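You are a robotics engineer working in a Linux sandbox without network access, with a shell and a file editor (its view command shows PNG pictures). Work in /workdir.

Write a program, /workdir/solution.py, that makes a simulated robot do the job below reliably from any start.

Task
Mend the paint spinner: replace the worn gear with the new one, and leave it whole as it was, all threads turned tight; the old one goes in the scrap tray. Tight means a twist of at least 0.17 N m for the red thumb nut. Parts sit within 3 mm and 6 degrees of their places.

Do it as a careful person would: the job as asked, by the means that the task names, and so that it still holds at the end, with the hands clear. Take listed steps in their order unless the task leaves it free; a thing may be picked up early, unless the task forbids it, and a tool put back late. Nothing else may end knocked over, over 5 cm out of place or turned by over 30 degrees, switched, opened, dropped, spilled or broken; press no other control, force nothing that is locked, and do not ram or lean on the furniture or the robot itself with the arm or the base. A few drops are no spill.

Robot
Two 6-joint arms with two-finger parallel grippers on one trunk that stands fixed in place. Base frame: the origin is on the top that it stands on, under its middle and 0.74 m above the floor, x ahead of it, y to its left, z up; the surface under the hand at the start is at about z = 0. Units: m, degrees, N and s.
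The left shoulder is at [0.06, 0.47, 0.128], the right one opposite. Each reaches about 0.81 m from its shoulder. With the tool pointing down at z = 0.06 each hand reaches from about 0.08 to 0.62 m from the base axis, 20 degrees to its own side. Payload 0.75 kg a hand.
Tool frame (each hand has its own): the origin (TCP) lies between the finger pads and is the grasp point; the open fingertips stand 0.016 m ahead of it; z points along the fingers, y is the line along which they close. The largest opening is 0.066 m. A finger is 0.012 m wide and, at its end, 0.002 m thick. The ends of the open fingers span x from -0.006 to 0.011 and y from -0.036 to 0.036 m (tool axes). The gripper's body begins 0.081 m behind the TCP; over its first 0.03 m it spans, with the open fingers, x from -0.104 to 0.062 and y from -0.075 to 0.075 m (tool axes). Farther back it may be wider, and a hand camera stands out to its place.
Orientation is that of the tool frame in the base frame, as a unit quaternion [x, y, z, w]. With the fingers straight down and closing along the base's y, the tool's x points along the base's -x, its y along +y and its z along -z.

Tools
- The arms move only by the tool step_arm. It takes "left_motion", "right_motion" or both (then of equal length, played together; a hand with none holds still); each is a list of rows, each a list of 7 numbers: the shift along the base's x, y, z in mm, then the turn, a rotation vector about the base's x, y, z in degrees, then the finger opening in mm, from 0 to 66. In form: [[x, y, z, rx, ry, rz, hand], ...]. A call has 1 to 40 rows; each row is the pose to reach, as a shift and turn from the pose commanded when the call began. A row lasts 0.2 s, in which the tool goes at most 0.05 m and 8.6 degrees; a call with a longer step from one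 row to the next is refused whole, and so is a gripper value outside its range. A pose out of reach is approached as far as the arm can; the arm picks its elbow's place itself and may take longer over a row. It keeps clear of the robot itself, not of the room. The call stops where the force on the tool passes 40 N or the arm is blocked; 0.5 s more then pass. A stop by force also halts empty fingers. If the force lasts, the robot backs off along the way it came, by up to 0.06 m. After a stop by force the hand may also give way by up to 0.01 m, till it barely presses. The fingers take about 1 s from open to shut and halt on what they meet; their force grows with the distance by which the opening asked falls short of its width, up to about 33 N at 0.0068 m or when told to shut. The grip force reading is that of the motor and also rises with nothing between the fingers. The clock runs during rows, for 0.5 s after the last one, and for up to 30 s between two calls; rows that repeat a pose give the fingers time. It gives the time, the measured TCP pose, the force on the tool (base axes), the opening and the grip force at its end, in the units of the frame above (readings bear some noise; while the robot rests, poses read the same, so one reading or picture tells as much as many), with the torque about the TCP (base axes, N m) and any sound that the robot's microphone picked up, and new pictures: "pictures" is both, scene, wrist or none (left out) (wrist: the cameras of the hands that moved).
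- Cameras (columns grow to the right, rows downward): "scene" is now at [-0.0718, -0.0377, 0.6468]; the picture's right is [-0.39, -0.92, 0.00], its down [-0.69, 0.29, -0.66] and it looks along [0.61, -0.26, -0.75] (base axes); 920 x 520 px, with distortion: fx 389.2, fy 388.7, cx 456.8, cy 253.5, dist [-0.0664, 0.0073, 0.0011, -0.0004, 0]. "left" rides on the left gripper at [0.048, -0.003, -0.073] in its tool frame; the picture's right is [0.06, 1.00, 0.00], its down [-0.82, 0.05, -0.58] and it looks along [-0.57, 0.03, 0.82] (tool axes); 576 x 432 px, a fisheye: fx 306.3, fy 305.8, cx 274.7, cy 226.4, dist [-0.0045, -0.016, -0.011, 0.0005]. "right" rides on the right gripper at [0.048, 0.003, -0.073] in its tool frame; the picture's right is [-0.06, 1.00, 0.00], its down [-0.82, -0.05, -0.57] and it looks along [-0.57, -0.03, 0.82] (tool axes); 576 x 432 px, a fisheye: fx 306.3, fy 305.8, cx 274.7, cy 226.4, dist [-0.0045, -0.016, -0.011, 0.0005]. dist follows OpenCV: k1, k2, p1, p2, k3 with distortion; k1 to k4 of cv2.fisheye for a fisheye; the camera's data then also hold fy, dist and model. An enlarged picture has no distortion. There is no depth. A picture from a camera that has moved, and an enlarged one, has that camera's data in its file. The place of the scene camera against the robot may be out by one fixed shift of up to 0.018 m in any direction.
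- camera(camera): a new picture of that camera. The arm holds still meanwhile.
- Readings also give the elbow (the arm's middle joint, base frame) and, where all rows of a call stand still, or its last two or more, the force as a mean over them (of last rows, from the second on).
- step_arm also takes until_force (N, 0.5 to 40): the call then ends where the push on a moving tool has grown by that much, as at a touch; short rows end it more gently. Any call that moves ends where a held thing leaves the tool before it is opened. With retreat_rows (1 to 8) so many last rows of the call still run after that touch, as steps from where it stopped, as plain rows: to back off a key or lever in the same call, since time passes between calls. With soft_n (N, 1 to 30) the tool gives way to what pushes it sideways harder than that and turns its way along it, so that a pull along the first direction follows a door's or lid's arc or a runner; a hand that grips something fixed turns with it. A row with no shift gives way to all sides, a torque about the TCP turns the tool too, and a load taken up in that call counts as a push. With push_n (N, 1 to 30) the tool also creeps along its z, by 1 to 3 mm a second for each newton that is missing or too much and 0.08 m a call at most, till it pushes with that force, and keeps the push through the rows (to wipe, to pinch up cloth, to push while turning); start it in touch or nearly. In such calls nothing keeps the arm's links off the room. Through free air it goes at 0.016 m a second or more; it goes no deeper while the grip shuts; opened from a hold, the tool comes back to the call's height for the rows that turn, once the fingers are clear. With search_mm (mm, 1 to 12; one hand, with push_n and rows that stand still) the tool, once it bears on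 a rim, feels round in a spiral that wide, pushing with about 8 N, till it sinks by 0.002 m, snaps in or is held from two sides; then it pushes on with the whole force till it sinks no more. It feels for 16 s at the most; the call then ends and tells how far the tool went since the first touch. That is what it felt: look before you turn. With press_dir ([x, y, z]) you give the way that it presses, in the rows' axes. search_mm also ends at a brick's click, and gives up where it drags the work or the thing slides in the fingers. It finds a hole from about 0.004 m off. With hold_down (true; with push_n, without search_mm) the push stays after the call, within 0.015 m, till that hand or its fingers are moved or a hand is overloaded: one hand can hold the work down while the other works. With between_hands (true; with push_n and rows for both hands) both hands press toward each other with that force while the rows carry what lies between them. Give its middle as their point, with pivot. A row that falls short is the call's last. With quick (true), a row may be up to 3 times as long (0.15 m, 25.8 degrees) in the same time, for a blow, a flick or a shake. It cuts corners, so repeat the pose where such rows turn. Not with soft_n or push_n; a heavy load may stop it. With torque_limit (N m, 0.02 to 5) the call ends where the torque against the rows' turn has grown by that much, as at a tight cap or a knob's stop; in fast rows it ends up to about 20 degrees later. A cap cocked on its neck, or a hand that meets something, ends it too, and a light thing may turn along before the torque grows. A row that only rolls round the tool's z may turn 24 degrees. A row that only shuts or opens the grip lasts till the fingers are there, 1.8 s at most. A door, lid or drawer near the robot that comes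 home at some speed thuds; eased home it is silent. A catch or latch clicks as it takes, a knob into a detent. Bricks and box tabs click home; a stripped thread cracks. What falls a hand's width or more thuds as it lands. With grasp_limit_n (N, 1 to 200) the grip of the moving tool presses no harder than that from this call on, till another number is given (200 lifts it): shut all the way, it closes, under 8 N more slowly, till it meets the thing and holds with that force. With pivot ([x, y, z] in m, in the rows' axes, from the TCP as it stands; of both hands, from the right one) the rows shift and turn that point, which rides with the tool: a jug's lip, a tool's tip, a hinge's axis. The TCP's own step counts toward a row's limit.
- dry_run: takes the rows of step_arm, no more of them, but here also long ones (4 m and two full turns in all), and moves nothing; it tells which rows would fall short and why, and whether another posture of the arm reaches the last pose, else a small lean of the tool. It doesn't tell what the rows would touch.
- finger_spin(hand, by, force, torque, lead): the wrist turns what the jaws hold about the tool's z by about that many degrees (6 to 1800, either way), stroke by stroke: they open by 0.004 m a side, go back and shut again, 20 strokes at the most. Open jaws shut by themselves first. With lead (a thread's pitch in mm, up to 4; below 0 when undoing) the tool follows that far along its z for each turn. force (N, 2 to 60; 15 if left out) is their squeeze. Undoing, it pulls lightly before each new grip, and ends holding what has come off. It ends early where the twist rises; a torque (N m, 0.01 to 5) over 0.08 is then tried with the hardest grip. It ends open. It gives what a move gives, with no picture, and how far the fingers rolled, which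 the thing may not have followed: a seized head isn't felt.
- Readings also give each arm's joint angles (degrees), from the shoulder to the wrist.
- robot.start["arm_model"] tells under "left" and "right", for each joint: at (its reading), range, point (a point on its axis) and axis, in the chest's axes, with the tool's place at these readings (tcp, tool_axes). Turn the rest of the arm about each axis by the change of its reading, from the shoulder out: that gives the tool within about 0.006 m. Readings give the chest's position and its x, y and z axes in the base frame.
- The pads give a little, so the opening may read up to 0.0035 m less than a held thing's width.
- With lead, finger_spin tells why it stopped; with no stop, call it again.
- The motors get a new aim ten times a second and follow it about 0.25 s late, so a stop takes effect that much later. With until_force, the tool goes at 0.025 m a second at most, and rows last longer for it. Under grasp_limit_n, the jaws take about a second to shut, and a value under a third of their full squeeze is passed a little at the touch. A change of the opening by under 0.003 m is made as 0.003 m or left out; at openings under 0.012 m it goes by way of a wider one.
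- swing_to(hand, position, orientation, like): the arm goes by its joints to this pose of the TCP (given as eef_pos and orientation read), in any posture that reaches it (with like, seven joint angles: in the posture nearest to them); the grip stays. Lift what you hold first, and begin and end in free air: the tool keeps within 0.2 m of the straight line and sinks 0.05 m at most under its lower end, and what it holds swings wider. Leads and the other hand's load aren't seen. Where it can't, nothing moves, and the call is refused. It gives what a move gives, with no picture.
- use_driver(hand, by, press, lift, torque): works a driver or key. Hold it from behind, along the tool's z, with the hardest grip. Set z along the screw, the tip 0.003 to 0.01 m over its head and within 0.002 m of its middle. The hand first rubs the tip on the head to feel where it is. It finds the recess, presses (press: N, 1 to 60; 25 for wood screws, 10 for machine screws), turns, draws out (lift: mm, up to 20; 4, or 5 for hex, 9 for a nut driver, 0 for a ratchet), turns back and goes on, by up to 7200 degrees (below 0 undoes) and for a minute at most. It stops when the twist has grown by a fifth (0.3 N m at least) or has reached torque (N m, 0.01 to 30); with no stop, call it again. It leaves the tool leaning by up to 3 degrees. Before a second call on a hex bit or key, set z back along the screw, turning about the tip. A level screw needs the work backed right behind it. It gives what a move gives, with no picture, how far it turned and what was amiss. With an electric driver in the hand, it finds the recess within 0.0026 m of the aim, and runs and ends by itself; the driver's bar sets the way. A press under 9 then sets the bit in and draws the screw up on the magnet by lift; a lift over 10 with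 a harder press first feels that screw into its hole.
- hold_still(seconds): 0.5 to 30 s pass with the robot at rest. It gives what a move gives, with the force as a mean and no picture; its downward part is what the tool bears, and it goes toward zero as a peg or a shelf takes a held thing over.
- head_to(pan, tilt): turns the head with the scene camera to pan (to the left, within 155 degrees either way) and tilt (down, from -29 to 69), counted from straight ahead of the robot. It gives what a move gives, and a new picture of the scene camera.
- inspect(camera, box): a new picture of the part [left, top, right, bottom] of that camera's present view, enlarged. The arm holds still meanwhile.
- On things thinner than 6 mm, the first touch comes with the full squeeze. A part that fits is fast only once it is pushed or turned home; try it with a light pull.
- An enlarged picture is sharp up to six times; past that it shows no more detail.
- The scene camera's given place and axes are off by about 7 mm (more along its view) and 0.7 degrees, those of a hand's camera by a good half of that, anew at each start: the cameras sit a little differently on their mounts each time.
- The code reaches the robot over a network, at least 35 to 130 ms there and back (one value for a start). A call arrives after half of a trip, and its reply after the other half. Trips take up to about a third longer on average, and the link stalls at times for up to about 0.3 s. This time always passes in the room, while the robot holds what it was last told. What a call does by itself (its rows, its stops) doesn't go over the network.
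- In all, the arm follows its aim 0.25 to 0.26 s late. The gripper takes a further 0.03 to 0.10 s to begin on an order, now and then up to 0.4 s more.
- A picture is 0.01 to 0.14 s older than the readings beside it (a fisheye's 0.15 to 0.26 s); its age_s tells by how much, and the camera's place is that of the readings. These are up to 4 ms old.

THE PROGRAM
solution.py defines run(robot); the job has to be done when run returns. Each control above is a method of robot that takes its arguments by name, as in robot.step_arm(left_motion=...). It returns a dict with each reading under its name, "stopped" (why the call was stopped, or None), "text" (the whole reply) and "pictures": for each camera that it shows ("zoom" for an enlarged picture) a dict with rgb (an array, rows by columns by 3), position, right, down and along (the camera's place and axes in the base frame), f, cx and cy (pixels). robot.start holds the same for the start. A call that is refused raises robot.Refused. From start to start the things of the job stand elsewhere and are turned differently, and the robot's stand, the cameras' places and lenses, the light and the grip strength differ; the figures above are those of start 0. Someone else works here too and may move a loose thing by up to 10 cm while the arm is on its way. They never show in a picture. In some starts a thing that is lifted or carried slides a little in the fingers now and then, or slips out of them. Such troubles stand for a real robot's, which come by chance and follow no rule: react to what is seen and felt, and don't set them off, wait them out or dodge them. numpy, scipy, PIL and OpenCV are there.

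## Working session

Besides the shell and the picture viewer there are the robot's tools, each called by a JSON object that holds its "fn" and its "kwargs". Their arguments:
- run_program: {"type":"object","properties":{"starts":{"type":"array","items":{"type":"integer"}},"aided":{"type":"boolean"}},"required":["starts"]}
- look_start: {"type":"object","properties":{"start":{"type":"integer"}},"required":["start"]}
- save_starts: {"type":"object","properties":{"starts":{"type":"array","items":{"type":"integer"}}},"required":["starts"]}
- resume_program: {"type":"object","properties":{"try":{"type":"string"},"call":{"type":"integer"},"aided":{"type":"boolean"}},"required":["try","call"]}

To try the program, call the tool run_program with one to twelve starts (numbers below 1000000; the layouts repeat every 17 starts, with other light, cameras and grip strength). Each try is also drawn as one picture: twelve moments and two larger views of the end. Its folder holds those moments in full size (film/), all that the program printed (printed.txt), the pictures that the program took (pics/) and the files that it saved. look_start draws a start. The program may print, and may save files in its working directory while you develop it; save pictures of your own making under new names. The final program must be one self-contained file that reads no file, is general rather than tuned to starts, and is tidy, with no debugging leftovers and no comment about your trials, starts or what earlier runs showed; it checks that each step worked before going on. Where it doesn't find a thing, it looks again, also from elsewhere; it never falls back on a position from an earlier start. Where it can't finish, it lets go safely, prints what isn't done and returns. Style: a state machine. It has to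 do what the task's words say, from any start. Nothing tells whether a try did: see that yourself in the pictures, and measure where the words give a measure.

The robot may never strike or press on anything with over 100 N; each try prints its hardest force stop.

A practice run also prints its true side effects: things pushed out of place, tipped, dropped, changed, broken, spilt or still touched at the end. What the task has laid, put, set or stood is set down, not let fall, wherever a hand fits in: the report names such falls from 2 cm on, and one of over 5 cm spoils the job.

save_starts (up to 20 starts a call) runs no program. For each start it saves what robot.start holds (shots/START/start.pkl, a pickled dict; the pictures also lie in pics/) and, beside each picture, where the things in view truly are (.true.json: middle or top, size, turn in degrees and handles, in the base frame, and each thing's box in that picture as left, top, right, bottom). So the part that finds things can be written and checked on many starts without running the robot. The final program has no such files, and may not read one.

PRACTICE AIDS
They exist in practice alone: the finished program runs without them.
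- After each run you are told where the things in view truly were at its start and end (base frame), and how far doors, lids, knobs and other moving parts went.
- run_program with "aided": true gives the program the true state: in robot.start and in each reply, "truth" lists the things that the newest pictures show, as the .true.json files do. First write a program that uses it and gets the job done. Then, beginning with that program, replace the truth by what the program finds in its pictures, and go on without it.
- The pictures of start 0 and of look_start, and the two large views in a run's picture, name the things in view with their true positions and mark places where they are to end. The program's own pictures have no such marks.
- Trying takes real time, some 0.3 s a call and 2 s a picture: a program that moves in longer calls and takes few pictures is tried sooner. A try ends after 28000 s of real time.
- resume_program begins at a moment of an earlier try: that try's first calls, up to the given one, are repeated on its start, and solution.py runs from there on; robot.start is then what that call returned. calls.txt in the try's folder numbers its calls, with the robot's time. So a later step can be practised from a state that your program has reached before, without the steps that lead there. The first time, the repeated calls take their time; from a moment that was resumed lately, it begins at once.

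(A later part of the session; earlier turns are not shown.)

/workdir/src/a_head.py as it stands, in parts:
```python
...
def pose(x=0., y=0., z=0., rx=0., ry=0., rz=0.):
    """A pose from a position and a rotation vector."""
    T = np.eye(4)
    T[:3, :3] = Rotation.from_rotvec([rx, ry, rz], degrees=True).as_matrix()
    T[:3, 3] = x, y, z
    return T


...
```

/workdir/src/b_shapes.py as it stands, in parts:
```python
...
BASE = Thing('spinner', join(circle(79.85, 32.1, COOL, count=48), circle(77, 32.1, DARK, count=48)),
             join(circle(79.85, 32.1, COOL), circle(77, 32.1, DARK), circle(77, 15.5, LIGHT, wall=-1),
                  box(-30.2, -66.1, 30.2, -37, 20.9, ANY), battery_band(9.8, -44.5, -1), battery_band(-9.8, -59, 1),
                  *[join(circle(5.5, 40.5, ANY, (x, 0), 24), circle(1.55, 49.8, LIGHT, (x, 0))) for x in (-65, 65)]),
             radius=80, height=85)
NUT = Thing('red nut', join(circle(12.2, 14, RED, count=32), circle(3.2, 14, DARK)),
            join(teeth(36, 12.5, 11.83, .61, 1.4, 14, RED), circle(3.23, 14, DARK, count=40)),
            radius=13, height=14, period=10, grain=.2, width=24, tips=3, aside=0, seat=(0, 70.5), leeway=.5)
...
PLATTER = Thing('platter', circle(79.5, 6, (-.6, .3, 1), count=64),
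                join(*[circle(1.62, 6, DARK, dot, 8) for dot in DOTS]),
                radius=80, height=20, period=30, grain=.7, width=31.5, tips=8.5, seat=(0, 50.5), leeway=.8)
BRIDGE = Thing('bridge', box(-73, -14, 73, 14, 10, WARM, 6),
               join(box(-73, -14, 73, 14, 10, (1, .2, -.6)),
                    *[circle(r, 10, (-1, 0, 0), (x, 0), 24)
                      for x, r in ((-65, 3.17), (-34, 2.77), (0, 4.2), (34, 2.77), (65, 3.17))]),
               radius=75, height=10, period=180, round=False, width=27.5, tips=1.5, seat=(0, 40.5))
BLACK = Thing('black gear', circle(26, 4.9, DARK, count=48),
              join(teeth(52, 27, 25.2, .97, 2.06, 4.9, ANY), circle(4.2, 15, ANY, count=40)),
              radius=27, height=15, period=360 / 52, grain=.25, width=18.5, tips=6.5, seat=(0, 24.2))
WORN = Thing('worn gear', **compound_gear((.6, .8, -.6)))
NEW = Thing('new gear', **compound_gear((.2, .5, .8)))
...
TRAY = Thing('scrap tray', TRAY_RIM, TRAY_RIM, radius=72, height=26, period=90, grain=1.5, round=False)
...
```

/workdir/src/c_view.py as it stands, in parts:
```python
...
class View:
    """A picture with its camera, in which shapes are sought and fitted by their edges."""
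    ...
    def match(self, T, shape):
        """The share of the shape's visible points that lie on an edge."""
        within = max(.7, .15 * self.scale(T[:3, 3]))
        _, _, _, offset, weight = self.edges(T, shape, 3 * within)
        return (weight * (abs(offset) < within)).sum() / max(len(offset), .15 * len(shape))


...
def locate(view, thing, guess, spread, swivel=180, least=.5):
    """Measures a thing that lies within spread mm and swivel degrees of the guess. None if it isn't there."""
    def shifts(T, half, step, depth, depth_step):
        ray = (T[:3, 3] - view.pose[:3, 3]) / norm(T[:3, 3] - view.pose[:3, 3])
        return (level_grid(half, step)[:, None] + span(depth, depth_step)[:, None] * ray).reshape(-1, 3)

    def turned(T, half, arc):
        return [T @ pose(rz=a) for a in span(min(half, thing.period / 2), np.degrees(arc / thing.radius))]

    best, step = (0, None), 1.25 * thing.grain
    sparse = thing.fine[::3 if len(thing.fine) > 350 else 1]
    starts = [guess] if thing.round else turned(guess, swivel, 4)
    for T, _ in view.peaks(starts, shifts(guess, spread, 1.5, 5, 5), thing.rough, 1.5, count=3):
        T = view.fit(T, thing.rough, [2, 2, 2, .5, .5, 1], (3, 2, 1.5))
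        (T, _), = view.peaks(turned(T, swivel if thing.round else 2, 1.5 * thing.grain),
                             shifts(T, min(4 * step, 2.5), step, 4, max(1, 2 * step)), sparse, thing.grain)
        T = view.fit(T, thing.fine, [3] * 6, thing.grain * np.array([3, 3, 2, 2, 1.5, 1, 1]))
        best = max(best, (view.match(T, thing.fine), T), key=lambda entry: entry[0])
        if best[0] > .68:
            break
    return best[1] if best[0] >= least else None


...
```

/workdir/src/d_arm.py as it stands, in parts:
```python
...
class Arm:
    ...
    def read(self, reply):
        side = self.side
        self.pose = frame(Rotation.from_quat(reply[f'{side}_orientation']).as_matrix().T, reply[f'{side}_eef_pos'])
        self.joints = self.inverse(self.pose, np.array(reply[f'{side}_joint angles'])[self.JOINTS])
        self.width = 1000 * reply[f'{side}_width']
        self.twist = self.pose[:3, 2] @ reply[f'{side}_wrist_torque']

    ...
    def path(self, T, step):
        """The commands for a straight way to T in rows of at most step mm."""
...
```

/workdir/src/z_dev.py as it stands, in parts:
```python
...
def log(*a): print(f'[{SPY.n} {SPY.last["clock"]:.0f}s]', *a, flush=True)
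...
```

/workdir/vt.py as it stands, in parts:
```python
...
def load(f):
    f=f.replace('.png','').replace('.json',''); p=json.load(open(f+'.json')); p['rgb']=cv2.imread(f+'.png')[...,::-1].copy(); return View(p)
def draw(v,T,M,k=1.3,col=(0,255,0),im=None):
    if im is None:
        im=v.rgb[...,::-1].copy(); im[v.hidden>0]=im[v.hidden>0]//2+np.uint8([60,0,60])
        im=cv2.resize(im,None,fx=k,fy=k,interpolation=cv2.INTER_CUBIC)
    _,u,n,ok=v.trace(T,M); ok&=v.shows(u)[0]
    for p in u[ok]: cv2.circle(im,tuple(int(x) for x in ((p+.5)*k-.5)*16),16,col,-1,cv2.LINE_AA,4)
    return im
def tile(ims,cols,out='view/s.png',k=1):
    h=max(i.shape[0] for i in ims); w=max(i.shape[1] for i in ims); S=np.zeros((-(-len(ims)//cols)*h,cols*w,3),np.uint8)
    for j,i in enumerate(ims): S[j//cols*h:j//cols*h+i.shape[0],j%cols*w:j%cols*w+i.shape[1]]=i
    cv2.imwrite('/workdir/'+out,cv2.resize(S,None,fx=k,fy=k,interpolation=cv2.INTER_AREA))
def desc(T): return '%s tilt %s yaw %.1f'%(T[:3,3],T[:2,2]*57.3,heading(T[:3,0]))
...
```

{"fn": "run_program", "kwargs": {"starts": [0,9,3,7]}}

```text
start 0: the program ran to its end; ended at 35 s after 23 calls; force stops 0; side effects: none; picture: runs/017_start0/film.png
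truly, at the start (base frame, m): paint spinner base middle [0.298, -0.077, 0.049], turned -97.0 degrees; new gear middle [0.44, -0.135, 0.019], turned -151.0 degrees; grey platter middle [0.298, -0.077, 0.068], turned -97.0 degrees; red thumb nut middle [0.298, -0.077, 0.085], turned -97.0 degrees; spinner scrap top [0.303, -0.295, 0.012], turned -70.0 degrees; scrap tray middle [0.303, -0.295, 0.021], turned -70.0 degrees; brown work board middle [0.35, -0.132, 0.004], turned -90.0 degrees; leaflet middle [0.627, -0.014, 0.133], turned -92.0 degrees
truly, at the end (base frame, m): paint spinner base middle [0.298, -0.077, 0.049], turned -97.0 degrees; new gear middle [0.44, -0.135, 0.019], turned -151.0 degrees; grey platter middle [0.298, -0.077, 0.068], turned -97.0 degrees; red thumb nut middle [0.298, -0.077, 0.085], turned -97.0 degrees; spinner scrap top [0.303, -0.295, 0.012], turned -70.0 degrees; brown work board middle [0.35, -0.132, 0.004], turned -90.0 degrees; scrap tray middle [0.303, -0.295, 0.021], turned -70.0 degrees; leaflet middle [0.627, -0.014, 0.133], turned -92.0 degrees
[0 0s] STATE SURVEY red nut real 0
[3 4s] STATE CALIBRATE red nut real 15
[5 11s]     move [ 290.5 -381.4  211.5] e [-2.9  -1.4  -4.3  -0.16  0.8   0.04] w 66.0 F [0.7, 1.6, -4.4]
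[5 11s]   mount [ 0.  0. -0. -0.  0.  0.] scene [0. 0. 0.] board [ 356. -138.    0.] tilt [0. 0.] yaw 0.0
CALIBRATE: the arm stopped short (None)
[7 13s]     grip [ 290.  -382.   212.4] e [-0.5  -0.6   0.9  -0.11 -0.04 -0.15] w 66.0 F [-0.4, 0.2, -0.7] q7 -17.6 lag -0.15 tw 0.03
[7 13s] STATE CALIBRATE red nut real 28
[8 18s]     move [302.4 -80.9 134.6] e [-0.1   1.6  -0.4   0.23 -0.11  0.23] w 66.0 F [3.2, 4.2, 1.3]
[9 18s]   see platter m 1.00 [297.2 -77.   57.9] tilt [0.4 0.7] yaw -9.6 d [-7.8  5.5 -0.1] 0.4s
[10 20s]     roll [302.6 -80.7 134.6] e [ 0.1   1.8  -0.4   0.34 -0.24  0.59] w 66.0 F [3.2, 6.3, 2.0] q7 -120.5 lag 0.47 tw -0.06
[12 20s]   see platter m 1.00 [297.  -77.3  58.2] tilt [0.5 0.7] yaw -9.6 d [-0.3 -0.3  0.3] 0.3s
[13 24s]     roll [302.2 -81.1 134.4] e [-0.4  -0.4  -0.2  -0.14  0.11  0.21] w 66.0 F [-0.9, -3.0, -2.4] q7 119.8 lag 0.21 tw -0.05
[15 24s]   see platter m 1.00 [295.6 -77.7  58. ] tilt [ 0.4 -0.1] yaw -9.6 d [-1.6 -0.7  0.2] 0.4s
[16 27s]     roll [302.6 -80.8 134.6] e [ 0.4   0.3   0.2   0.07 -0.13 -0.38] w 66.0 F [1.4, 3.0, -0.5] q7 0.4 lag -0.40 tw 0.07
[18 28s]   see platter m 1.00 [296.6 -78.4  58.2] tilt [1.2 0.2] yaw -9.7 d [-0.6 -1.4  0.3] 0.4s
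[20 33s]     move [295.3 -78.  134.3] e [-0.39 -0.27 -0.69 -0.14  0.37 -0.05] w 66.0 F [-1.9, -2.8, -1.5]
[21 33s]   see platter m 1.00 [296.3 -78.3  57.4] tilt [0.6 0.3] yaw -9.6 d [-0.3  0.2 -0.8] 0.4s
[21 33s]   mount [-0.2   1.12  0.52  0.43 -0.19 -0.  ] scene [-8.65  4.25 -0.  ] board [ 347.3 -133.8    0. ] tilt [0. 0.] yaw 0.0
[21 33s] STATE DRAW_NEAR red nut real 76
[22 35s]     move [295.1 -78.5 133. ] e [ 0.37 -1.13 -0.89 -0.39  0.12 -0.05] w 66.0 F [-0.9, -3.4, -3.0]
[23 35s]   see platter m 1.00 [296.5 -78.3  57.4] tilt [0.6 0.4] yaw -9.6 d [ 0.1 -0.1  0. ] 0.4s
[23 35s] STATE UNSCREW red nut real 81
The spinner is mended.

start 9: the program ran to its end; ended at 70 s after 39 calls; force stops 0; side effects: none; picture: runs/017_start9/film.png
truly, at the start (base frame, m): paint spinner base middle [0.377, 0.034, 0.049], turned -76.0 degrees; new gear middle [0.352, -0.132, 0.019], turned 94.0 degrees; grey platter middle [0.377, 0.034, 0.068], turned -76.0 degrees; red thumb nut middle [0.377, 0.034, 0.085], turned -76.0 degrees; spinner scrap top [0.249, -0.232, 0.012], turned -21.0 degrees; brown work board middle [0.328, -0.039, 0.004], turned -94.0 degrees; scrap tray middle [0.249, -0.232, 0.021], turned -21.0 degrees; leaflet middle [0.617, -0.047, 0.133], turned -90.0 degrees
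truly, at the end (base frame, m): paint spinner base middle [0.294, -0.024, 0.049], turned -79.0 degrees; new gear middle [0.352, -0.132, 0.019], turned 94.0 degrees; grey platter middle [0.294, -0.024, 0.068], turned -79.0 degrees; red thumb nut middle [0.294, -0.024, 0.085], turned -79.0 degrees; spinner scrap top [0.249, -0.232, 0.012], turned -21.0 degrees; brown work board middle [0.328, -0.039, 0.004], turned -94.0 degrees; scrap tray middle [0.249, -0.232, 0.021], turned -21.0 degrees; leaflet middle [0.617, -0.047, 0.133], turned -90.0 degrees
  see platter m 1.00 [376.6  30.6  58.5] tilt [0.6 0.5] yaw -12.6 d [-5.3 -1.2  3.1] 0.5s
[17 26s]   mount [ 2.1   3.89 -3.77 -0.29 -0.02 -0.01] scene [ 6.56 -4.35  0.  ] board [326.6 -42.4   0. ] tilt [0. 0.] yaw -4.0
[17 26s] STATE DRAW_NEAR red nut real 64
[18 28s]     move [368.9  17.7 133.4] e [-0.4  -0.8   0.17 -0.25  0.23  0.04] w 66.1 F [-3.3, -4.5, -3.0]
[19 28s]   see platter m 1.00 [376.9  30.8  58.4] tilt [0.6 0.6] yaw -12.5 d [ 0.4  0.2 -0.1] 0.3s
[20 30s]     move [368.8  16.4 133.3] e [-0.5  -1.9   0.34 -0.03 -0.05  0.01] w 54.0 F [-0.8, -3.4, -2.4]
[21 33s]     settle [378.6  33.7 109.5] e [ 1.47  2.72  6.83  0.67 -0.36 -0.01] w 54.0 F [-0.1, -0.9, 1.1]
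[22 33s]   see platter m 0.97 [377.8  30.5  58.5] tilt [0.5 0.6] yaw -12.7 d [ 0.9 -0.4  0. ] 0.3s
[23 37s]     settle [377.   32.1 101. ] e [-0.95  1.47 -1.69  0.17 -0.15 -0.19] w 54.0 F [5.6, 9.7, 1.4]
[24 40s]     settle [377.8  27.2 101.5] e [-0.15 -3.43 -1.19 -0.5   0.26  0.11] w 54.0 F [-2.4, -4.1, -2.5]
[25 43s]     settle [378.4  29.6 104.4] e [ 0.45 -1.03  1.71 -0.07 -0.04  0.16] w 54.0 F [-4.4, -6.5, -1.6]
[26 43s]   see platter m 0.98 [377.6  30.8  58.4] tilt [0.5 0.6] yaw -12.7 d [-0.2  0.4 -0. ] 0.3s
[27 47s]     settle [379.8  33.1 106.9] e [ 2.    2.13  4.24  0.64 -0.45 -0.03] w 54.0 F [4.1, 5.6, 3.1]
[28 50s]     settle [374.5  29.4  97.7] e [-3.3  -1.57 -4.96 -0.59  0.58 -0.  ] w 54.0 F [-5.3, -5.4, -2.9]
[29 53s]     settle [379.3  31.9 105.1] e [ 1.5   0.93  2.44  0.28 -0.27 -0.03] w 54.0 F [-2.9, -4.8, -0.4]
[30 53s]   see platter m 0.97 [377.6  30.3  58.3] tilt [0.6 0.7] yaw -12.7 d [-0.  -0.6 -0.1] 0.3s
[31 55s]     press [378.3  30.1  82.4] e [ 1.11  0.1  -0.87  0.04 -0.14  0.  ] w 54.0 F [-1.0, -2.7, 4.4]
[33 58s]     grip [377.2  30.4  82.4] e [-1.1   0.3  -0.    0.11  0.04  0.07] w 31.2 F [-0.2, 1.2, 1.5] q7 -0.1 lag 0.01 tw -0.00
[34 62s]     move [293.7 -28.4  82.5] e [16.05 -4.08  0.1   0.63 -1.01 -1.41] w 30.8 F [7.1, 5.1, 0.2]
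[36 64s]     grip [296.3 -30.2  82.6] e [ 2.6  -1.8   0.1  -0.15 -0.21 -0.04] w 52.8 F [0.5, 0.9, 0.8] q7 8.3 lag 0.18 tw -0.12
[37 65s]     move [294.6 -29.  135.7] e [ 0.9  -0.6   0.77 -0.05 -0.15 -0.02] w 52.8 F [-0.3, -1.9, -0.1]
[37 65s] STATE DRAW_NEAR red nut real 207
[38 70s]     move [275.3 -23.  133. ] e [ 0.03 -0.13 -1.93 -0.27  0.2  -0.1 ] w 52.8 F [0.7, 1.4, -0.1]
[39 70s]   see platter m 1.00 [292.7 -24.8  59.1] tilt [ 1.5 -0.1] yaw -15.5 d [15.8 -0.6  0.6] 0.4s
[39 70s] STATE UNSCREW red nut real 218
The spinner is mended.

start 3: the program ran to its end; ended at 48 s after 31 calls; force stops 0; side effects: none; picture: runs/017_start3/film.png
truly, at the start (base frame, m): paint spinner base middle [0.397, -0.027, 0.049], turned -92.0 degrees; new gear middle [0.4, -0.162, 0.019], turned -78.0 degrees; grey platter middle [0.397, -0.027, 0.068], turned -92.0 degrees; red thumb nut middle [0.397, -0.027, 0.085], turned -92.0 degrees; spinner scrap top [0.37, -0.279, 0.012], turned -88.0 degrees; brown work board middle [0.342, -0.005, 0.004], turned -88.0 degrees; scrap tray middle [0.37, -0.279, 0.021], turned -88.0 degrees; leaflet middle [0.621, -0.047, 0.133], turned -90.0 degrees
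truly, at the end (base frame, m): paint spinner base middle [0.318, -0.05, 0.049], turned -94.0 degrees; new gear middle [0.4, -0.162, 0.019], turned -78.0 degrees; grey platter middle [0.318, -0.05, 0.068], turned -94.0 degrees; red thumb nut middle [0.318, -0.05, 0.085], turned -94.0 degrees; spinner scrap top [0.37, -0.279, 0.012], turned -88.0 degrees; brown work board middle [0.342, -0.005, 0.004], turned -88.0 degrees; scrap tray middle [0.37, -0.279, 0.021], turned -88.0 degrees; leaflet middle [0.621, -0.047, 0.133], turned -90.0 degrees
9 d [-11.6   2.9   2.6] 0.4s
[6 16s]     roll [403.6 -34.3 136.8] e [-0.58 -0.1   2.19  0.05  0.16 -0.74] w 66.0 F [-3.9, -3.6, -1.3] q7 -119.2 lag -0.78 tw 0.08
[8 16s]   see platter m 1.00 [394.5 -25.4  60.4] tilt [ 0.6 -0.9] yaw -2.0 d [-1.4  1.7 -0.3] 0.4s
[9 20s]     roll [402.8 -34.7 138. ] e [-0.8  -0.4   1.2  -0.26 -0.01  0.93] w 66.0 F [-5.0, -4.9, -3.1] q7 119.1 lag 0.89 tw -0.08
[11 20s]   see platter m 1.00 [393.3 -27.6  60.2] tilt [ 1. -1.] yaw -1.8 d [-2.6 -0.5 -0.4] 0.4s
[12 22s]     roll [403.4 -35.2 139. ] e [ 0.6  -0.5   1.   -0.02  0.1  -0.92] w 66.0 F [-1.7, -2.9, -1.9] q7 0.9 lag -0.87 tw 0.13
[14 23s]   see platter m 1.00 [395.2 -28.2  62.1] tilt [ 1.1 -0.4] yaw -1.9 d [-0.7 -1.1  1.4] 0.4s
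[16 25s]     move [394.1 -34.7 132.7] e [-0.19 -2.97 -2.06 -0.6   0.14  0.06] w 66.0 F [0.0, -2.7, -2.6]
[17 25s]   see platter m 0.97 [395.2 -26.4  59.4] tilt [ 0.7 -0.8] yaw -1.8 d [-0.   1.8 -2.7] 0.4s
[17 25s]   mount [ 0.47  1.31  0.85 -0.07 -0.33 -0.13] scene [-12.34   3.6    0.  ] board [339.7  -2.4   0. ] tilt [0. 0.] yaw 2.0
[17 25s] STATE DRAW_NEAR red nut real 63
[18 27s]     move [394.6 -32.1 134.9] e [ 0.36 -2.18 -0.78 -0.21  0.17 -0.04] w 66.0 F [2.9, 3.2, 0.1]
[19 27s]   see platter m 0.97 [395.3 -25.9  59.4] tilt [ 0.7 -0.9] yaw -1.8 d [ 0.2  0.5 -0. ] 0.4s
[20 29s]     move [394.3 -31.3 136.5] e [ 0.44 -1.05  0.94  0.01 -0.06 -0.07] w 54.0 F [0.7, -0.4, -1.1]
[21 32s]     settle [396.1 -26.1 103.3] e [-0.89 -1.65 -0.29 -0.24  0.12 -0.06] w 54.0 F [-3.3, -4.5, -3.2]
[22 32s]   see platter m 0.99 [395.3 -26.9  59.3] tilt [ 0.8 -0.8] yaw -1.9 d [ 0.  -1.  -0.1] 0.4s
[23 34s]     press [395.9 -25.8  84. ] e [-0.51 -0.57 -2.93 -0.16  0.12 -0.1 ] w 54.0 F [-5.7, -7.9, -0.6]
[25 36s]     grip [396.9 -26.7  84.1] e [ 1.   -0.9   0.1  -0.2  -0.1  -0.01] w 31.4 F [-5.5, -6.7, -0.5] q7 -0.7 lag 0.03 tw 0.03
[26 40s]     move [317.  -49.3  84.3] e [21.1  -9.52  0.3   0.16 -1.12 -2.21] w 31.4 F [5.0, -4.0, 0.0]
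[28 42s]     grip [317.2 -49.2  84.5] e [ 0.2   0.1   0.2   0.01  0.   -0.1 ] w 53.4 F [-2.3, -4.3, -2.5] q7 8.4 lag -0.09 tw -0.04
[29 43s]     move [317.8 -48.3 138. ] e [ 0.8   1.    2.13  0.16 -0.05 -0.1 ] w 53.4 F [2.5, 2.1, 0.4]
[29 43s] STATE DRAW_NEAR red nut real 136
[30 48s]     move [295.6 -40.4 135.5] e [ 1.81  1.64 -0.36  0.1   0.18 -0.18] w 53.4 F [4.1, 5.3, 1.0]
[31 48s]   see platter m 0.99 [315.8 -47.8  58.7] tilt [ 0.9 -0.9] yaw -3.4 d [20.4 -6.9 -0.7] 0.4s
[31 48s] STATE UNSCREW red nut real 147
The spinner is mended.

start 7: the program ran to its end; ended at 216 s after 125 calls; force stops 0; side effects: none; picture: runs/017_start7/film.png
truly, at the start (base frame, m): paint spinner base middle [0.361, 0.034, 0.049], turned -102.0 degrees; new gear middle [0.402, -0.108, 0.019], turned -93.0 degrees; grey platter middle [0.361, 0.034, 0.068], turned -102.0 degrees; red thumb nut middle [0.361, 0.034, 0.085], turned -102.0 degrees; spinner scrap top [0.273, -0.184, 0.012], turned 11.0 degrees; scrap tray middle [0.273, -0.184, 0.021], turned 11.0 degrees; brown work board middle [0.337, -0.05, 0.004], turned -92.0 degrees; leaflet middle [0.631, -0.05, 0.133], turned -90.0 degrees
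truly, at the end (base frame, m): paint spinner base middle [0.294, -0.015, 0.049], turned -111.0 degrees; new gear middle [0.402, -0.108, 0.019], turned -93.0 degrees; grey platter middle [0.294, -0.015, 0.068], turned -111.0 degrees; red thumb nut middle [0.294, -0.015, 0.085], turned -111.0 degrees; spinner scrap top [0.273, -0.184, 0.012], turned 12.0 degrees; brown work board middle [0.337, -0.05, 0.004], turned -91.0 degrees; scrap tray middle [0.273, -0.184, 0.021], turned 12.0 degrees; leaflet middle [0.631, -0.05, 0.133], turned -90.0 degrees
 0.16] w 52.5 F [1.0, 2.1, 0.9]
[101 177s]   see platter m 1.00 [302.9 -15.7  56.6] tilt [-2.7  2.4] yaw -17.7 d [0.  0.6 0.3] 0.3s
[102 178s]     press [302.4 -12.3  81.6] e [-0.57  0.72 -0.93  0.07  0.08  0.09] w 52.5 F [-1.4, -1.2, 0.4]
[104 181s]     grip [301.7 -12.5  81.3] e [-0.7  -0.2  -0.3  -0.    0.    0.16] w 31.1 F [-0.9, -0.6, 0.1] q7 1.9 lag 0.09 tw 0.07
[105 182s]     move [301.4 -13.7  81.6] e [21.72 -6.78  0.    0.64 -1.03 -2.07] w 30.7 F [10.4, 7.7, -0.1]
[107 184s]     grip [301.5 -13.3  81.1] e [ 0.1   0.4  -0.5   0.16 -0.04  0.01] w 52.9 F [4.3, 8.6, 0.7] q7 4.5 lag -0.00 tw 0.00
[108 186s]     move [301.2 -14.1 136. ] e [-0.2  -0.4   1.12 -0.    0.    0.1 ] w 52.9 F [-0.6, -1.7, -0.7]
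[108 186s] STATE DRAW_NEAR red nut real 534
[109 190s]     move [274.4  -6.4 134.6] e [ 0.22  0.06 -0.18  0.1  -0.04 -0.11] w 52.9 F [2.1, 3.4, 0.7]
[110 190s]   see platter m 1.00 [305.1 -16.1  58.1] tilt [-2.7  2.3] yaw -18.4 d [24.9 -5.8 -0.3] 0.4s
[111 195s]     move [302.6 -12.1 132.8] e [-0.19 -1.21 -1.67 -0.41  0.15 -0.22] w 52.9 F [1.3, 1.6, -1.2]
[112 198s]     settle [305.  -12.8  98.6] e [-0.72 -0.91 -3.41 -0.31  0.28  0.04] w 52.9 F [2.3, 5.4, -0.9]
[113 198s]   see platter m 1.00 [302.3 -16.6  56.4] tilt [-2.6  2.5] yaw -18.1 d [-2.8 -0.5 -1.6] 0.4s
[114 202s]     settle [303.5 -11.7 100.3] e [ 0.5   0.58 -0.08 -0.19 -0.01  0.08] w 52.9 F [0.1, 1.4, -0.8]
[115 202s]   see platter m 1.00 [302.6 -16.6  56.7] tilt [-2.6  2.5] yaw -18.2 d [0.3 0.1 0.2] 0.4s
[116 203s]     press [303.1 -12.2  85.8] e [ 0.65  1.11  2.11  0.57 -0.33  0.05] w 52.9 F [-0.5, 0.1, 2.2]
[117 204s]     press [302.4 -12.3  83.8] e [ 0.04  1.18  2.31  0.52 -0.21 -0.12] w 52.9 F [-1.1, -0.1, 2.4]
[119 207s]     grip [302.  -12.4  83.4] e [-0.4  -0.1  -0.4  -0.16  0.04 -0.  ] w 31.1 F [-2.1, -3.6, -0.1] q7 2.2 lag -0.05 tw 0.02
[120 208s]     move [297.7 -14.7  83.8] e [17.8  -7.86 -0.    0.1  -0.8  -1.83] w 30.7 F [4.4, -3.5, -0.3]
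[122 210s]     grip [297.7 -14.6  83.9] e [ 0.   0.1  0.1 -0.   0.  -0. ] w 52.9 F [2.5, 6.6, 0.1] q7 4.8 lag -0.00 tw 0.04
[123 212s]     move [297.4 -14.5 135.5] e [-0.3   0.2   0.93  0.16 -0.04  0.01] w 52.9 F [-1.0, -3.0, -1.5]
[123 212s] STATE DRAW_NEAR red nut real 620
[124 216s]     move [273.6  -8.6 137.1] e [-0.53 -1.39  2.63  0.02 -0.04 -0.08] w 52.9 F [-2.5, -6.1, -2.3]
[125 216s]   see platter m 1.00 [301.  -18.2  57.9] tilt [-2.7  2.4] yaw -18.1 d [20.8 -7.1 -0.2] 0.4s
[125 216s] STATE UNSCREW red nut real 632
The spinner is mended.
```

```bash
cd /workdir; grep -v "see platter\|settle\|press" runs/017_start7/printed.txt | cut -c1-170 | head -40
```

```text
[0 0s] STATE SURVEY red nut real 0
[3 5s] STATE CALIBRATE red nut real 17
[4 14s]     move [361.1  19.9 133.5] e [-1.44 -0.5   0.28 -0.23 -0.02  0.2 ] w 65.9 F [-1.6, -2.0, -1.0]
[6 19s]     move [ 290.1 -459.2  230.6] e [ 0.    0.9   0.6   0.11 -0.11  0.23] w 65.9 F [0.1, 1.6, -0.2]
[8 24s]     move [363.1  21.5 133.9] e [-1.34 -0.48  0.93  0.05 -0.03 -0.01] w 65.9 F [-2.7, -4.8, -2.7]
[10 27s]     move [311.5 -62.5 232.4] e [-0.77 -1.37  2.4   0.11 -0.25 -0.03] w 65.9 F [-3.3, -5.3, -3.1]
[12 30s]     move [365.2   6.1 133.8] e [-0.1   0.92 -0.41 -0.27 -0.01  0.2 ] w 65.9 F [1.5, 1.6, -0.7]
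[14 35s]     move [275.8  89.4 236.4] e [-0.57 -0.83  6.4   0.62 -0.17  0.13] w 65.9 F [2.4, 6.9, 4.2]
[16 39s]     move [369.4  18.2 132.5] e [ 1.98  0.23 -0.72  0.05 -0.05 -0.28] w 65.9 F [5.9, 9.9, 1.9]
[18 44s]     move [461.9 -26.5 233.5] e [-1.73 -1.27  3.5   0.13 -0.08 -0.11] w 65.9 F [-1.6, -2.6, -2.1]
[20 48s]     move [371.7   1.6 134.2] e [-0.39 -0.22  0.16 -0.27  0.12  0.1 ] w 65.9 F [-3.3, -4.0, -2.4]
[22 52s]     move [203.3  94.8 132.4] e [-2.34 -0.76 -0.04 -0.04  0.02  0.28] w 65.9 F [-0.8, -3.7, -2.6]
[23 52s]   mount [ 0.  0.  0. -0.  0.  0.] scene [0. 0. 0.] board [348. -50.   0.] tilt [0. 0.] yaw -1.0
CALIBRATE: the platter is nowhere to be seen
[25 54s]     grip [203.3  94.9 132.7] e [ 0.    0.1   0.3  -0.07  0.09  0.01] w 65.9 F [1.7, 5.5, -0.2] q7 -0.2 lag 0.04 tw 0.09
[25 54s] STATE CALIBRATE red nut real 119
[26 56s]     move [364.7  17.3 134.7] e [ 2.16 -3.1   1.48 -0.29 -0.02 -0.32] w 65.9 F [-5.1, -9.6, -3.7]
[28 59s]     roll [365.   18.7 136. ] e [ 2.46 -1.7   2.78  0.04 -0.17 -0.74] w 65.9 F [0.1, 1.1, 0.8] q7 -119.4 lag -0.56 tw 0.07
[31 63s]     roll [364.9  19.  136.3] e [-0.1   0.3   0.3   0.07 -0.22  0.66] w 65.9 F [5.3, 7.2, 1.2] q7 119.3 lag 0.67 tw -0.10
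[34 66s]     roll [365.6  19.5 135.9] e [ 0.7   0.5  -0.4   0.26 -0.01 -0.85] w 65.9 F [6.1, 10.5, 1.8] q7 0.9 lag -0.88 tw 0.09
[38 69s]     move [353.6  26.9 133. ] e [-3.43  1.71  0.45  0.09  0.06  0.29] w 65.9 F [0.4, 3.6, -1.0]
[39 69s]   mount [  7.04   0.49 -13.26  -0.81  -0.11   0.12] scene [-3.73 -2.47 -0.  ] board [344.3 -52.5   0. ] tilt [0. 0.] yaw -1.0
[39 69s] STATE DRAW_NEAR red nut real 155
[40 70s]     move [353.2  22.7 133.3] e [-1.8   0.89  2.17  0.37  0.07 -0.  ] w 65.9 F [3.4, 5.3, 0.5]
[42 72s]     move [353.6  21.8 130.9] e [-1.93 -0.28  0.08 -0.04 -0.07 -0.06] w 54.0 F [-2.4, -4.7, -2.3]
[48 80s]     grip [360.   29.7  79.5] e [-2.8   0.2  -0.2  -0.18  0.3   0.11] w 31.1 F [5.9, 11.1, 4.0] q7 3.6 lag -0.05 tw -0.09
[49 84s]     move [296.2 -16.7  79.7] e [16.33 -5.03 -0.    0.4  -0.78 -1.68] w 30.7 F [6.8, 2.3, 1.0]
[51 85s]     grip [298.7 -19.   80.1] e [ 2.5  -2.3   0.4  -0.48  0.01 -0.31] w 52.5 F [-0.8, -2.9, -0.2] q7 12.0 lag -0.00 tw 0.02
[52 87s]     move [298.1 -18.7 134.8] e [ 1.9  -2.    2.37  0.13 -0.18 -0.26] w 52.5 F [2.2, 0.5, 0.8]
[52 87s] STATE DRAW_NEAR red nut real 237
[53 92s]     move [275.7  -6.5 132. ] e [ 0.69 -0.69 -0.3   0.04  0.01 -0.18] w 52.5 F [0.7, 0.7, -1.2]
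[55 97s]     move [304.3  -9.1 133.2] e [ 1.7   0.34 -1.48 -0.04  0.   -0.2 ] w 52.5 F [5.7, 11.4, 1.7]
[61 105s]     grip [302.  -10.5  80.7] e [-2.7   1.3  -0.2   0.04  0.16  0.19] w 31.1 F [-2.5, -5.1, -0.5] q7 2.1 lag -0.04 tw -0.09
[62 106s]     move [301.9 -11.7  81.1] e [20.23 -5.32  0.2   0.6  -1.2  -2.38] w 30.7 F [10.3, 6.8, 0.3]
[64 108s]     grip [301.8 -11.8  81.3] e [-0.1  -0.1   0.2  -0.06  0.1   0.05] w 52.5 F [-1.2, -2.7, -1.5] q7 5.2 lag 0.09 tw 0.06
[65 110s]     move [301.9 -11.7 136.7] e [ 0.    0.    1.92  0.16 -0.05 -0.09] w 52.5 F [-1.3, -1.6, -0.9]
[65 110s] STATE DRAW_NEAR red nut real 308
[66 114s]     move [275.4  -5.4 135. ] e [ 1.46  0.41  0.32  0.33 -0.17 -0.36] w 52.5 F [3.8, 9.3, 2.7]
[68 119s]     move [304.5  -9.5 134.2] e [ 1.93  0.54  0.54  0.27 -0.12 -0.17] w 52.5 F [3.6, 7.2, 0.9]
[76 130s]     grip [301.7 -12.1  80.6] e [-1.4   0.4  -0.1   0.04  0.16  0.1 ] w 31.1 F [4.4, 10.8, 3.7] q7 2.1 lag 0.03 tw 0.07
```

View /workdir/runs/017_start9/film.png

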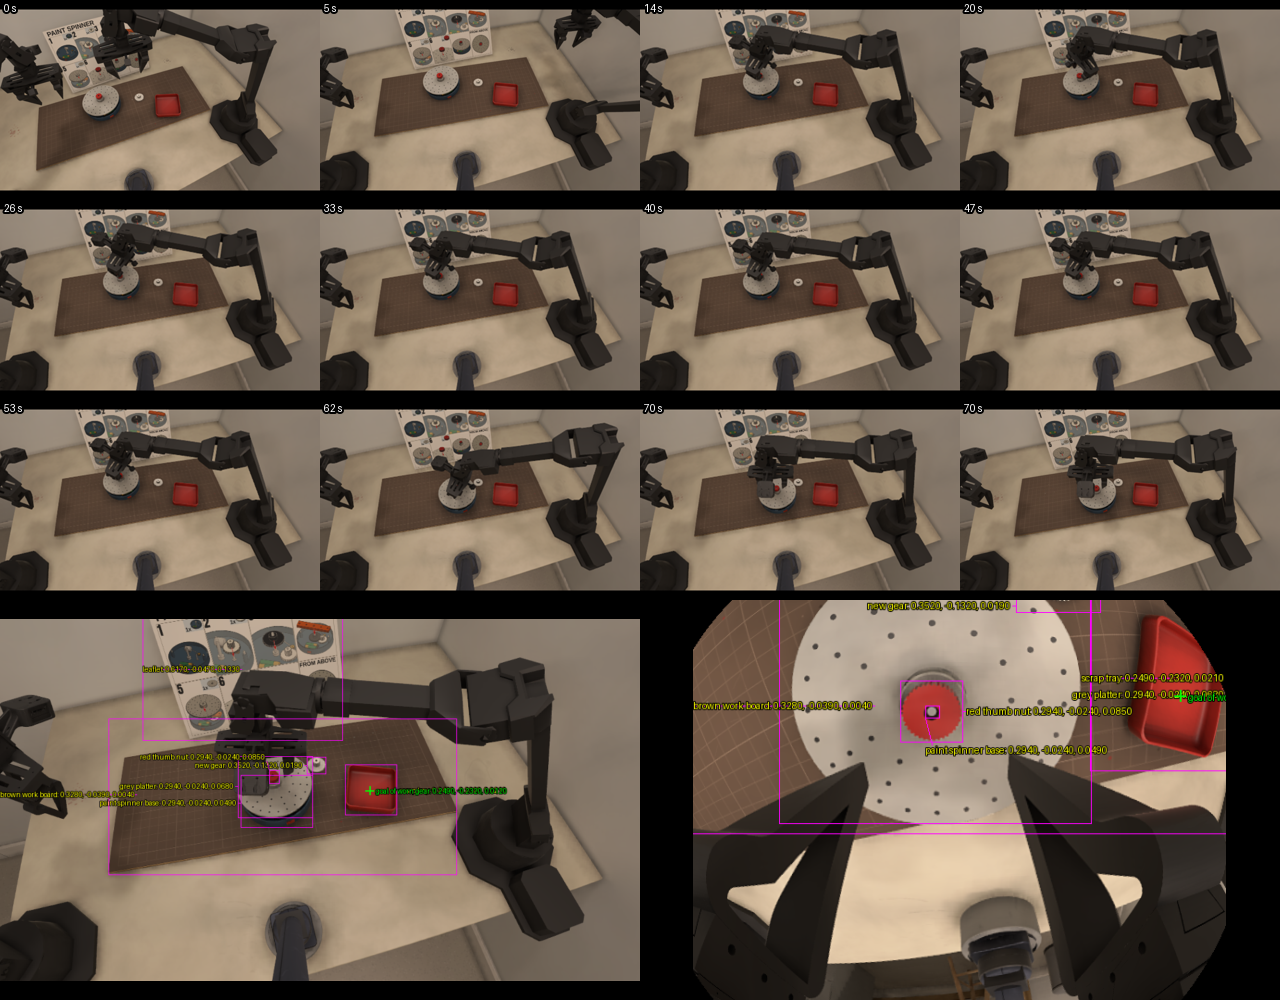

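```bash
cd /workdir; cat > rl.py <<'E'
"""replay stored locate calls: rl.py glob [-d]"""
from vt import *
import sys,glob,os
THINGS={t.name:t for t in (BASE,NUT,PLATTER,BRIDGE,BLACK,WORN,NEW,TRAY)}
def stored(f):
    d,hid,name,guess,spread,swivel,T=pickle.load(open(f,'rb')); v=View.__new__(View); v.__dict__.update(d)
    n=int(os.path.basename(f)[1:5]); run=os.path.dirname(f)
    pics=sorted(glob.glob(run+'/pics/*_zoom.png')); v.rgb=cv2.imread(f[:-4]+'.png' if os.path.exists(f[:-4]+'.png') else run+'/pics/%03d_zoom.png'%n)[...,::-1].copy()
    v.log=np.log(v.rgb.astype(np.float32)+25); v.hidden=np.unpackbits(hid)[:v.rgb.shape[0]*v.rgb.shape[1]].reshape(v.rgb.shape[:2])
    return v,THINGS[name],guess,spread,swivel,T
if __name__=='__main__':
    ims=[]
    for f in sorted(sum([glob.glob(a) for a in sys.argv[1:] if a[0]!='-'],[])):
        v,th,g,sp,sw,T=stored(f); t0=time.time(); U=locate(v,th,g,sp,sw,0)
        print(f[5:],'old %.2f'%(0 if T is None else v.match(T,th.fine)),'new %.2f'%(0 if U is None else v.match(U,th.fine)),U is not None and desc(U),U is not None and (U-g)[:3,3],'%.1fs'%(time.time()-t0))
        if '-d' in sys.argv: ims.append(draw(v,g if U is None else U,th.fine,1))
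    if ims: tile(ims,min(4,len(ims)),k=min(1,2.8/min(4,len(ims))))
E
grep "see platter" runs/017_start7/printed.txt | head -9; python3 - <<'E'
p='/workdir/src/c_view.py'; s=open(p).read()
s=s.replace("shifts(guess, spread, 1.5, 5, 5), thing.rough, 1.5, count=3):","shifts(guess, spread, 1.5, .7 * spread, 5), thing.rough, 1.5, count=3):")
s=s.replace("[2, 2, 2, .5, .5, 1], (3, 2, 1.5))","[3, 3, 3, 2, 2, 2], (3, 2, 1.5))")
open(p,'w').write(s)
E
python3 rl.py 'runs/017_start7/v00[012]*.pkl' -d
```

```text
[5 14s]   see platter m 0.11 [370.2  19.9  55.4] tilt [ 0.7 -0.2] yaw -14.7 d [  0.2 -12.6  -2.6] 1.0s
[9 24s]   see platter m 0.09 [369.9  19.3  57. ] tilt [-0.9  1.9] yaw -14.5 d [ -2.6 -15.7  -1. ] 1.1s
[13 30s]   see platter m 0.15 [375.4  24.   48.8] tilt [ 2.  -0.5] yaw -1.1 d [ 5.4 11.5 -9.2] 1.1s
[17 39s]   see platter m 0.12 [370.8  19.5  53.9] tilt [ 0.2 -1.8] yaw -15.1 d [ -4.2 -10.5  -4.1] 1.0s
[21 48s]   see platter m 0.31 [370.7  35.2  46.3] tilt [ 0. -0.] yaw -9.2 d [ -6.8  25.2 -11.7] 0.8s
[23 52s]   see platter m 0.12 [221.4 120.5  55.3] tilt [-0.   1.6] yaw 3.6 d [11.4  8.  -2.7] 0.8s
[27 56s]   see platter m 0.98 [372.4  36.8  45.2] tilt [-3.2  3.1] yaw -9.4 d [  2.4   4.3 -12.8] 0.7s
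[30 60s]   see platter m 0.98 [360.5  33.9  41.3] tilt [-2.9  2. ] yaw -9.2 d [-11.8  -2.8  -3.9] 0.3s
[33 64s]   see platter m 1.00 [369.4  25.   40.6] tilt [-2.1  3.2] yaw -9.1 d [ -3.  -11.8  -4.6] 0.3s[ WARN:0@0.738] global loadsave.cpp:275 findDecoder imread_('runs/017_start7/pics/005_zoom.png'): can't open/read file: check file path/integrity
Traceback (most recent call last):
  File "/workdir/rl.py", line 14, in <module>
    v,th,g,sp,sw,T=stored(f); t0=time.time(); U=locate(v,th,g,sp,sw,0)
                   ~~~~~~^^^
  File "/workdir/rl.py", line 8, in stored
    pics=sorted(glob.glob(run+'/pics/*_zoom.png')); v.rgb=cv2.imread(f[:-4]+'.png' if os.path.exists(f[:-4]+'.png') else run+'/pics/%03d_zoom.png'%n)[...,::-1].copy()
                                                          ~~~~~~~~~~~~~~~~~~~~~~~~~~~~~~~~~~~~~~~~~~~~~~~~~~~~~~~~~~~~~~~~~~~~~~~~~~~~~~~~~~~~~~~~~~~^^^^^^^^^^
TypeError: 'NoneType' object is not subscriptable
```

View /workdir/view/s.png

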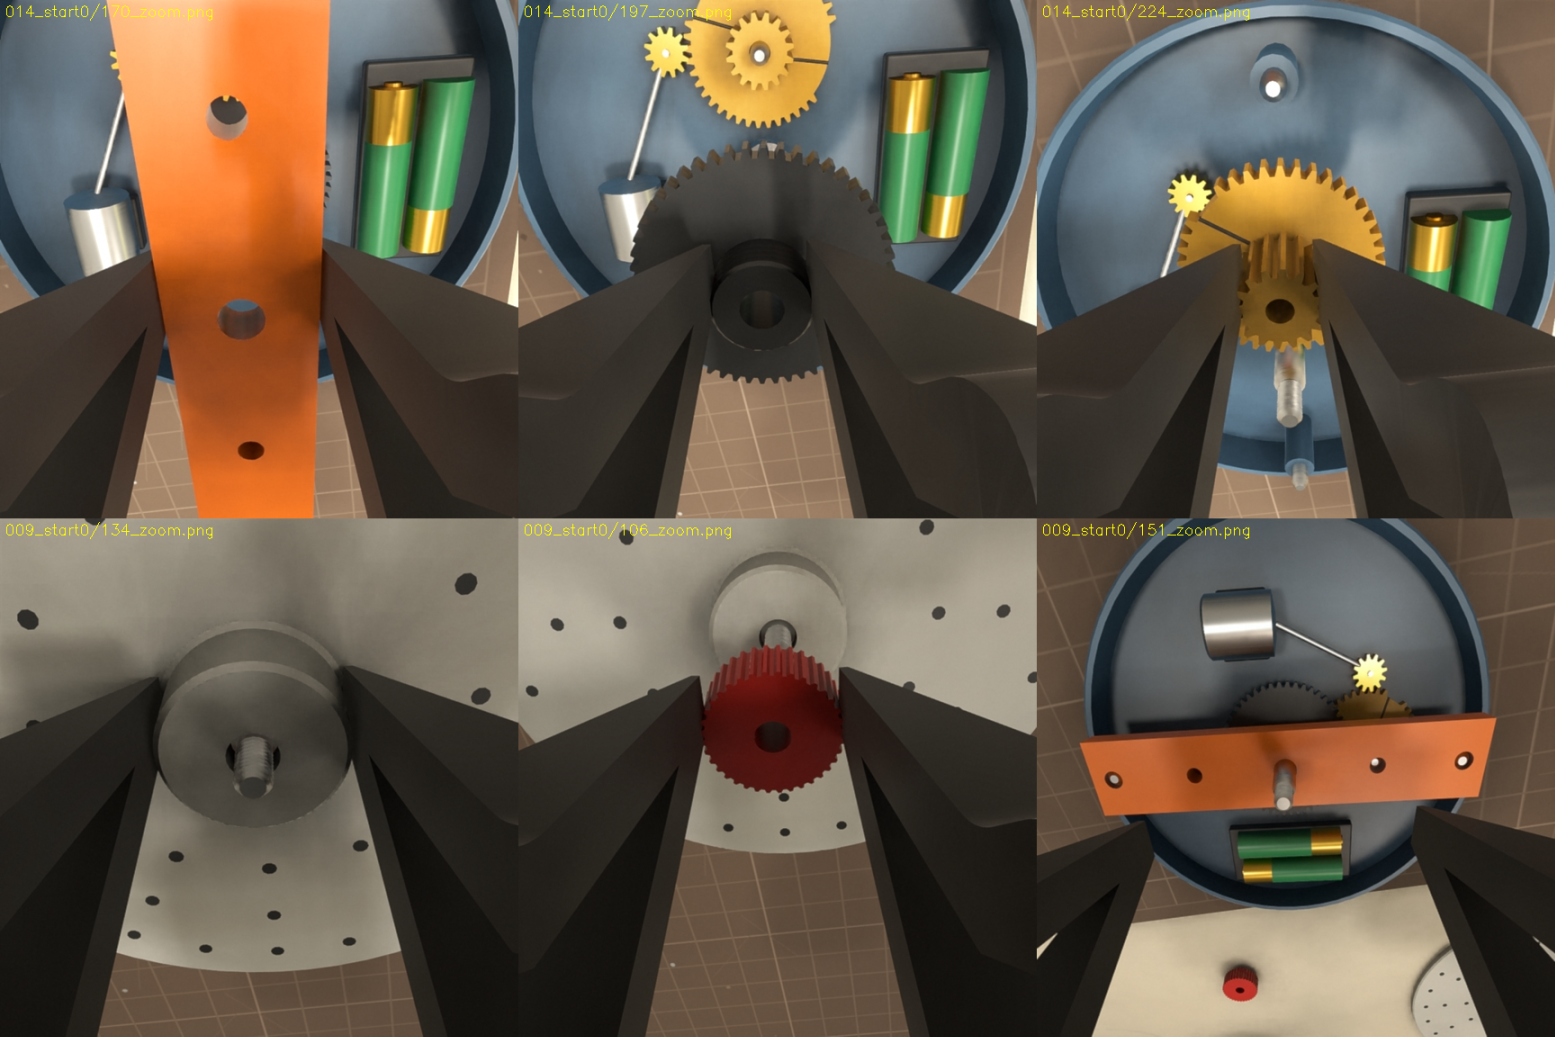

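```bash
cd /workdir; ls runs/017_start7/pics | head -30 | tr '\n' ' '; head -12 runs/017_start7/calls.txt | cut -c1-120; ls runs/017_start7/*.pkl | head -12 | tr '\n' ' '
```

```text
000_left.json 000_left.png 000_right.json 000_right.png 000_scene.json 000_scene.png 003_scene.json 003_scene.png 006_zoom.json 006_zoom.png 009_scene.json 009_scene.png 011_zoom.json 011_zoom.png 014_right.json 014_right.png 016_zoom.json 016_zoom.png 019_right.json 019_right.png 021_zoom.json 021_zoom.png 024_right.json 024_right.png 026_zoom.json 026_zoom.png 029_zoom.json 029_zoom.png 033_zoom.json 033_zoom.png 1 2.0 s swing_to
2 3.8 s swing_to
3 5.0 s head_to
4 13.7 s step_arm
5 13.8 s inspect
6 18.9 s step_arm
7 20.2 s head_to
8 24.4 s step_arm
9 24.5 s inspect
10 27.4 s step_arm
11 27.5 s camera
12 29.5 s step_arm
runs/017_start7/ck0000.pkl runs/017_start7/ck0003.pkl runs/017_start7/ck0025.pkl runs/017_start7/ck0039.pkl runs/017_start7/ck0052.pkl runs/017_start7/ck0065.pkl runs/017_start7/ck0080.pkl runs/017_start7/ck0094.pkl runs/017_start7/ck0108.pkl runs/017_start7/ck0123.pkl runs/017_start7/ck0125.pkl runs/017_start7/v0005_platter.pkl 
```

```bash
cd /workdir; python3 - <<'E'
p='rl.py'; s=open(p).read()
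a=s.index("    pics=sorted"); b=s.index("    v.log=")
s=s[:a]+'''    if run not in IDX: IDX[run]=[(g,json.load(open(g))) for g in sorted(glob.glob(run+'/pics/*_zoom.json'))]
    k=len([1 for l in open(run+'/calls.txt') if 'inspect' in l and int(l.split()[0])<=n]); cand=[(g,j) for g,j in IDX[run] if abs(j['cx']-v.centre[0])+abs(j['cy']-v.centre[1])+abs(j['f']-v.focal[0])<.2]
    g=min(cand,key=lambda c:(round(norm(np.array(c[1]['position'])*1000-v.pose[:3,3])/40),abs([x for x,_ in IDX[run]].index(c[0])-(k-1))))[0]
    if os.path.exists(f[:-4]+'.png'): g=f[:-4]+'.json'
    v.rgb=cv2.imread(g[:-5]+'.png')[...,::-1].copy()
'''+s[b:]
s=s.replace("def stored(f):","IDX={}\ndef stored(f):")
open(p,'w').write(s)
E
python3 rl.py 'runs/017_start7/v00[012]*.pkl' -d
```

```text
017_start7/v0005_platter.pkl old 0.11 new 0.99 [372.46  36.68  43.41] tilt [-3.44  3.41] yaw -9.4 [  2.46   4.18 -14.59] 0.5s
017_start7/v0009_platter.pkl old 0.09 new 0.98 [372.67  36.88  43.54] tilt [-3.45  3.43] yaw -9.4 [  0.17   1.88 -14.46] 0.5s
017_start7/v0013_platter.pkl old 0.15 new 0.98 [371.49  35.44  42.08] tilt [-3.28  3.42] yaw -9.4 [  1.49  22.94 -15.92] 0.5s
017_start7/v0017_platter.pkl old 0.12 new 1.00 [372.34  36.39  43.02] tilt [-3.39  3.46] yaw -9.4 [ -2.66   6.39 -14.98] 0.5s
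017_start7/v0021_platter.pkl old 0.31 new 0.98 [371.51  34.97  41.42] tilt [-3.23  3.5 ] yaw -9.4 [ -5.99  24.97 -16.58] 0.5s
017_start7/v0023_platter.pkl old 0.12 new 0.14 [232.38 101.37  70.03] tilt [-1.47 -0.85] yaw -15.0 [ 22.38 -11.13  12.03] 1.0s
017_start7/v0027_platter.pkl old 0.98 new 0.97 [372.43  36.72  44.94] tilt [-3.42  3.39] yaw -9.4 [  2.43   4.22 -13.06] 0.5s
```

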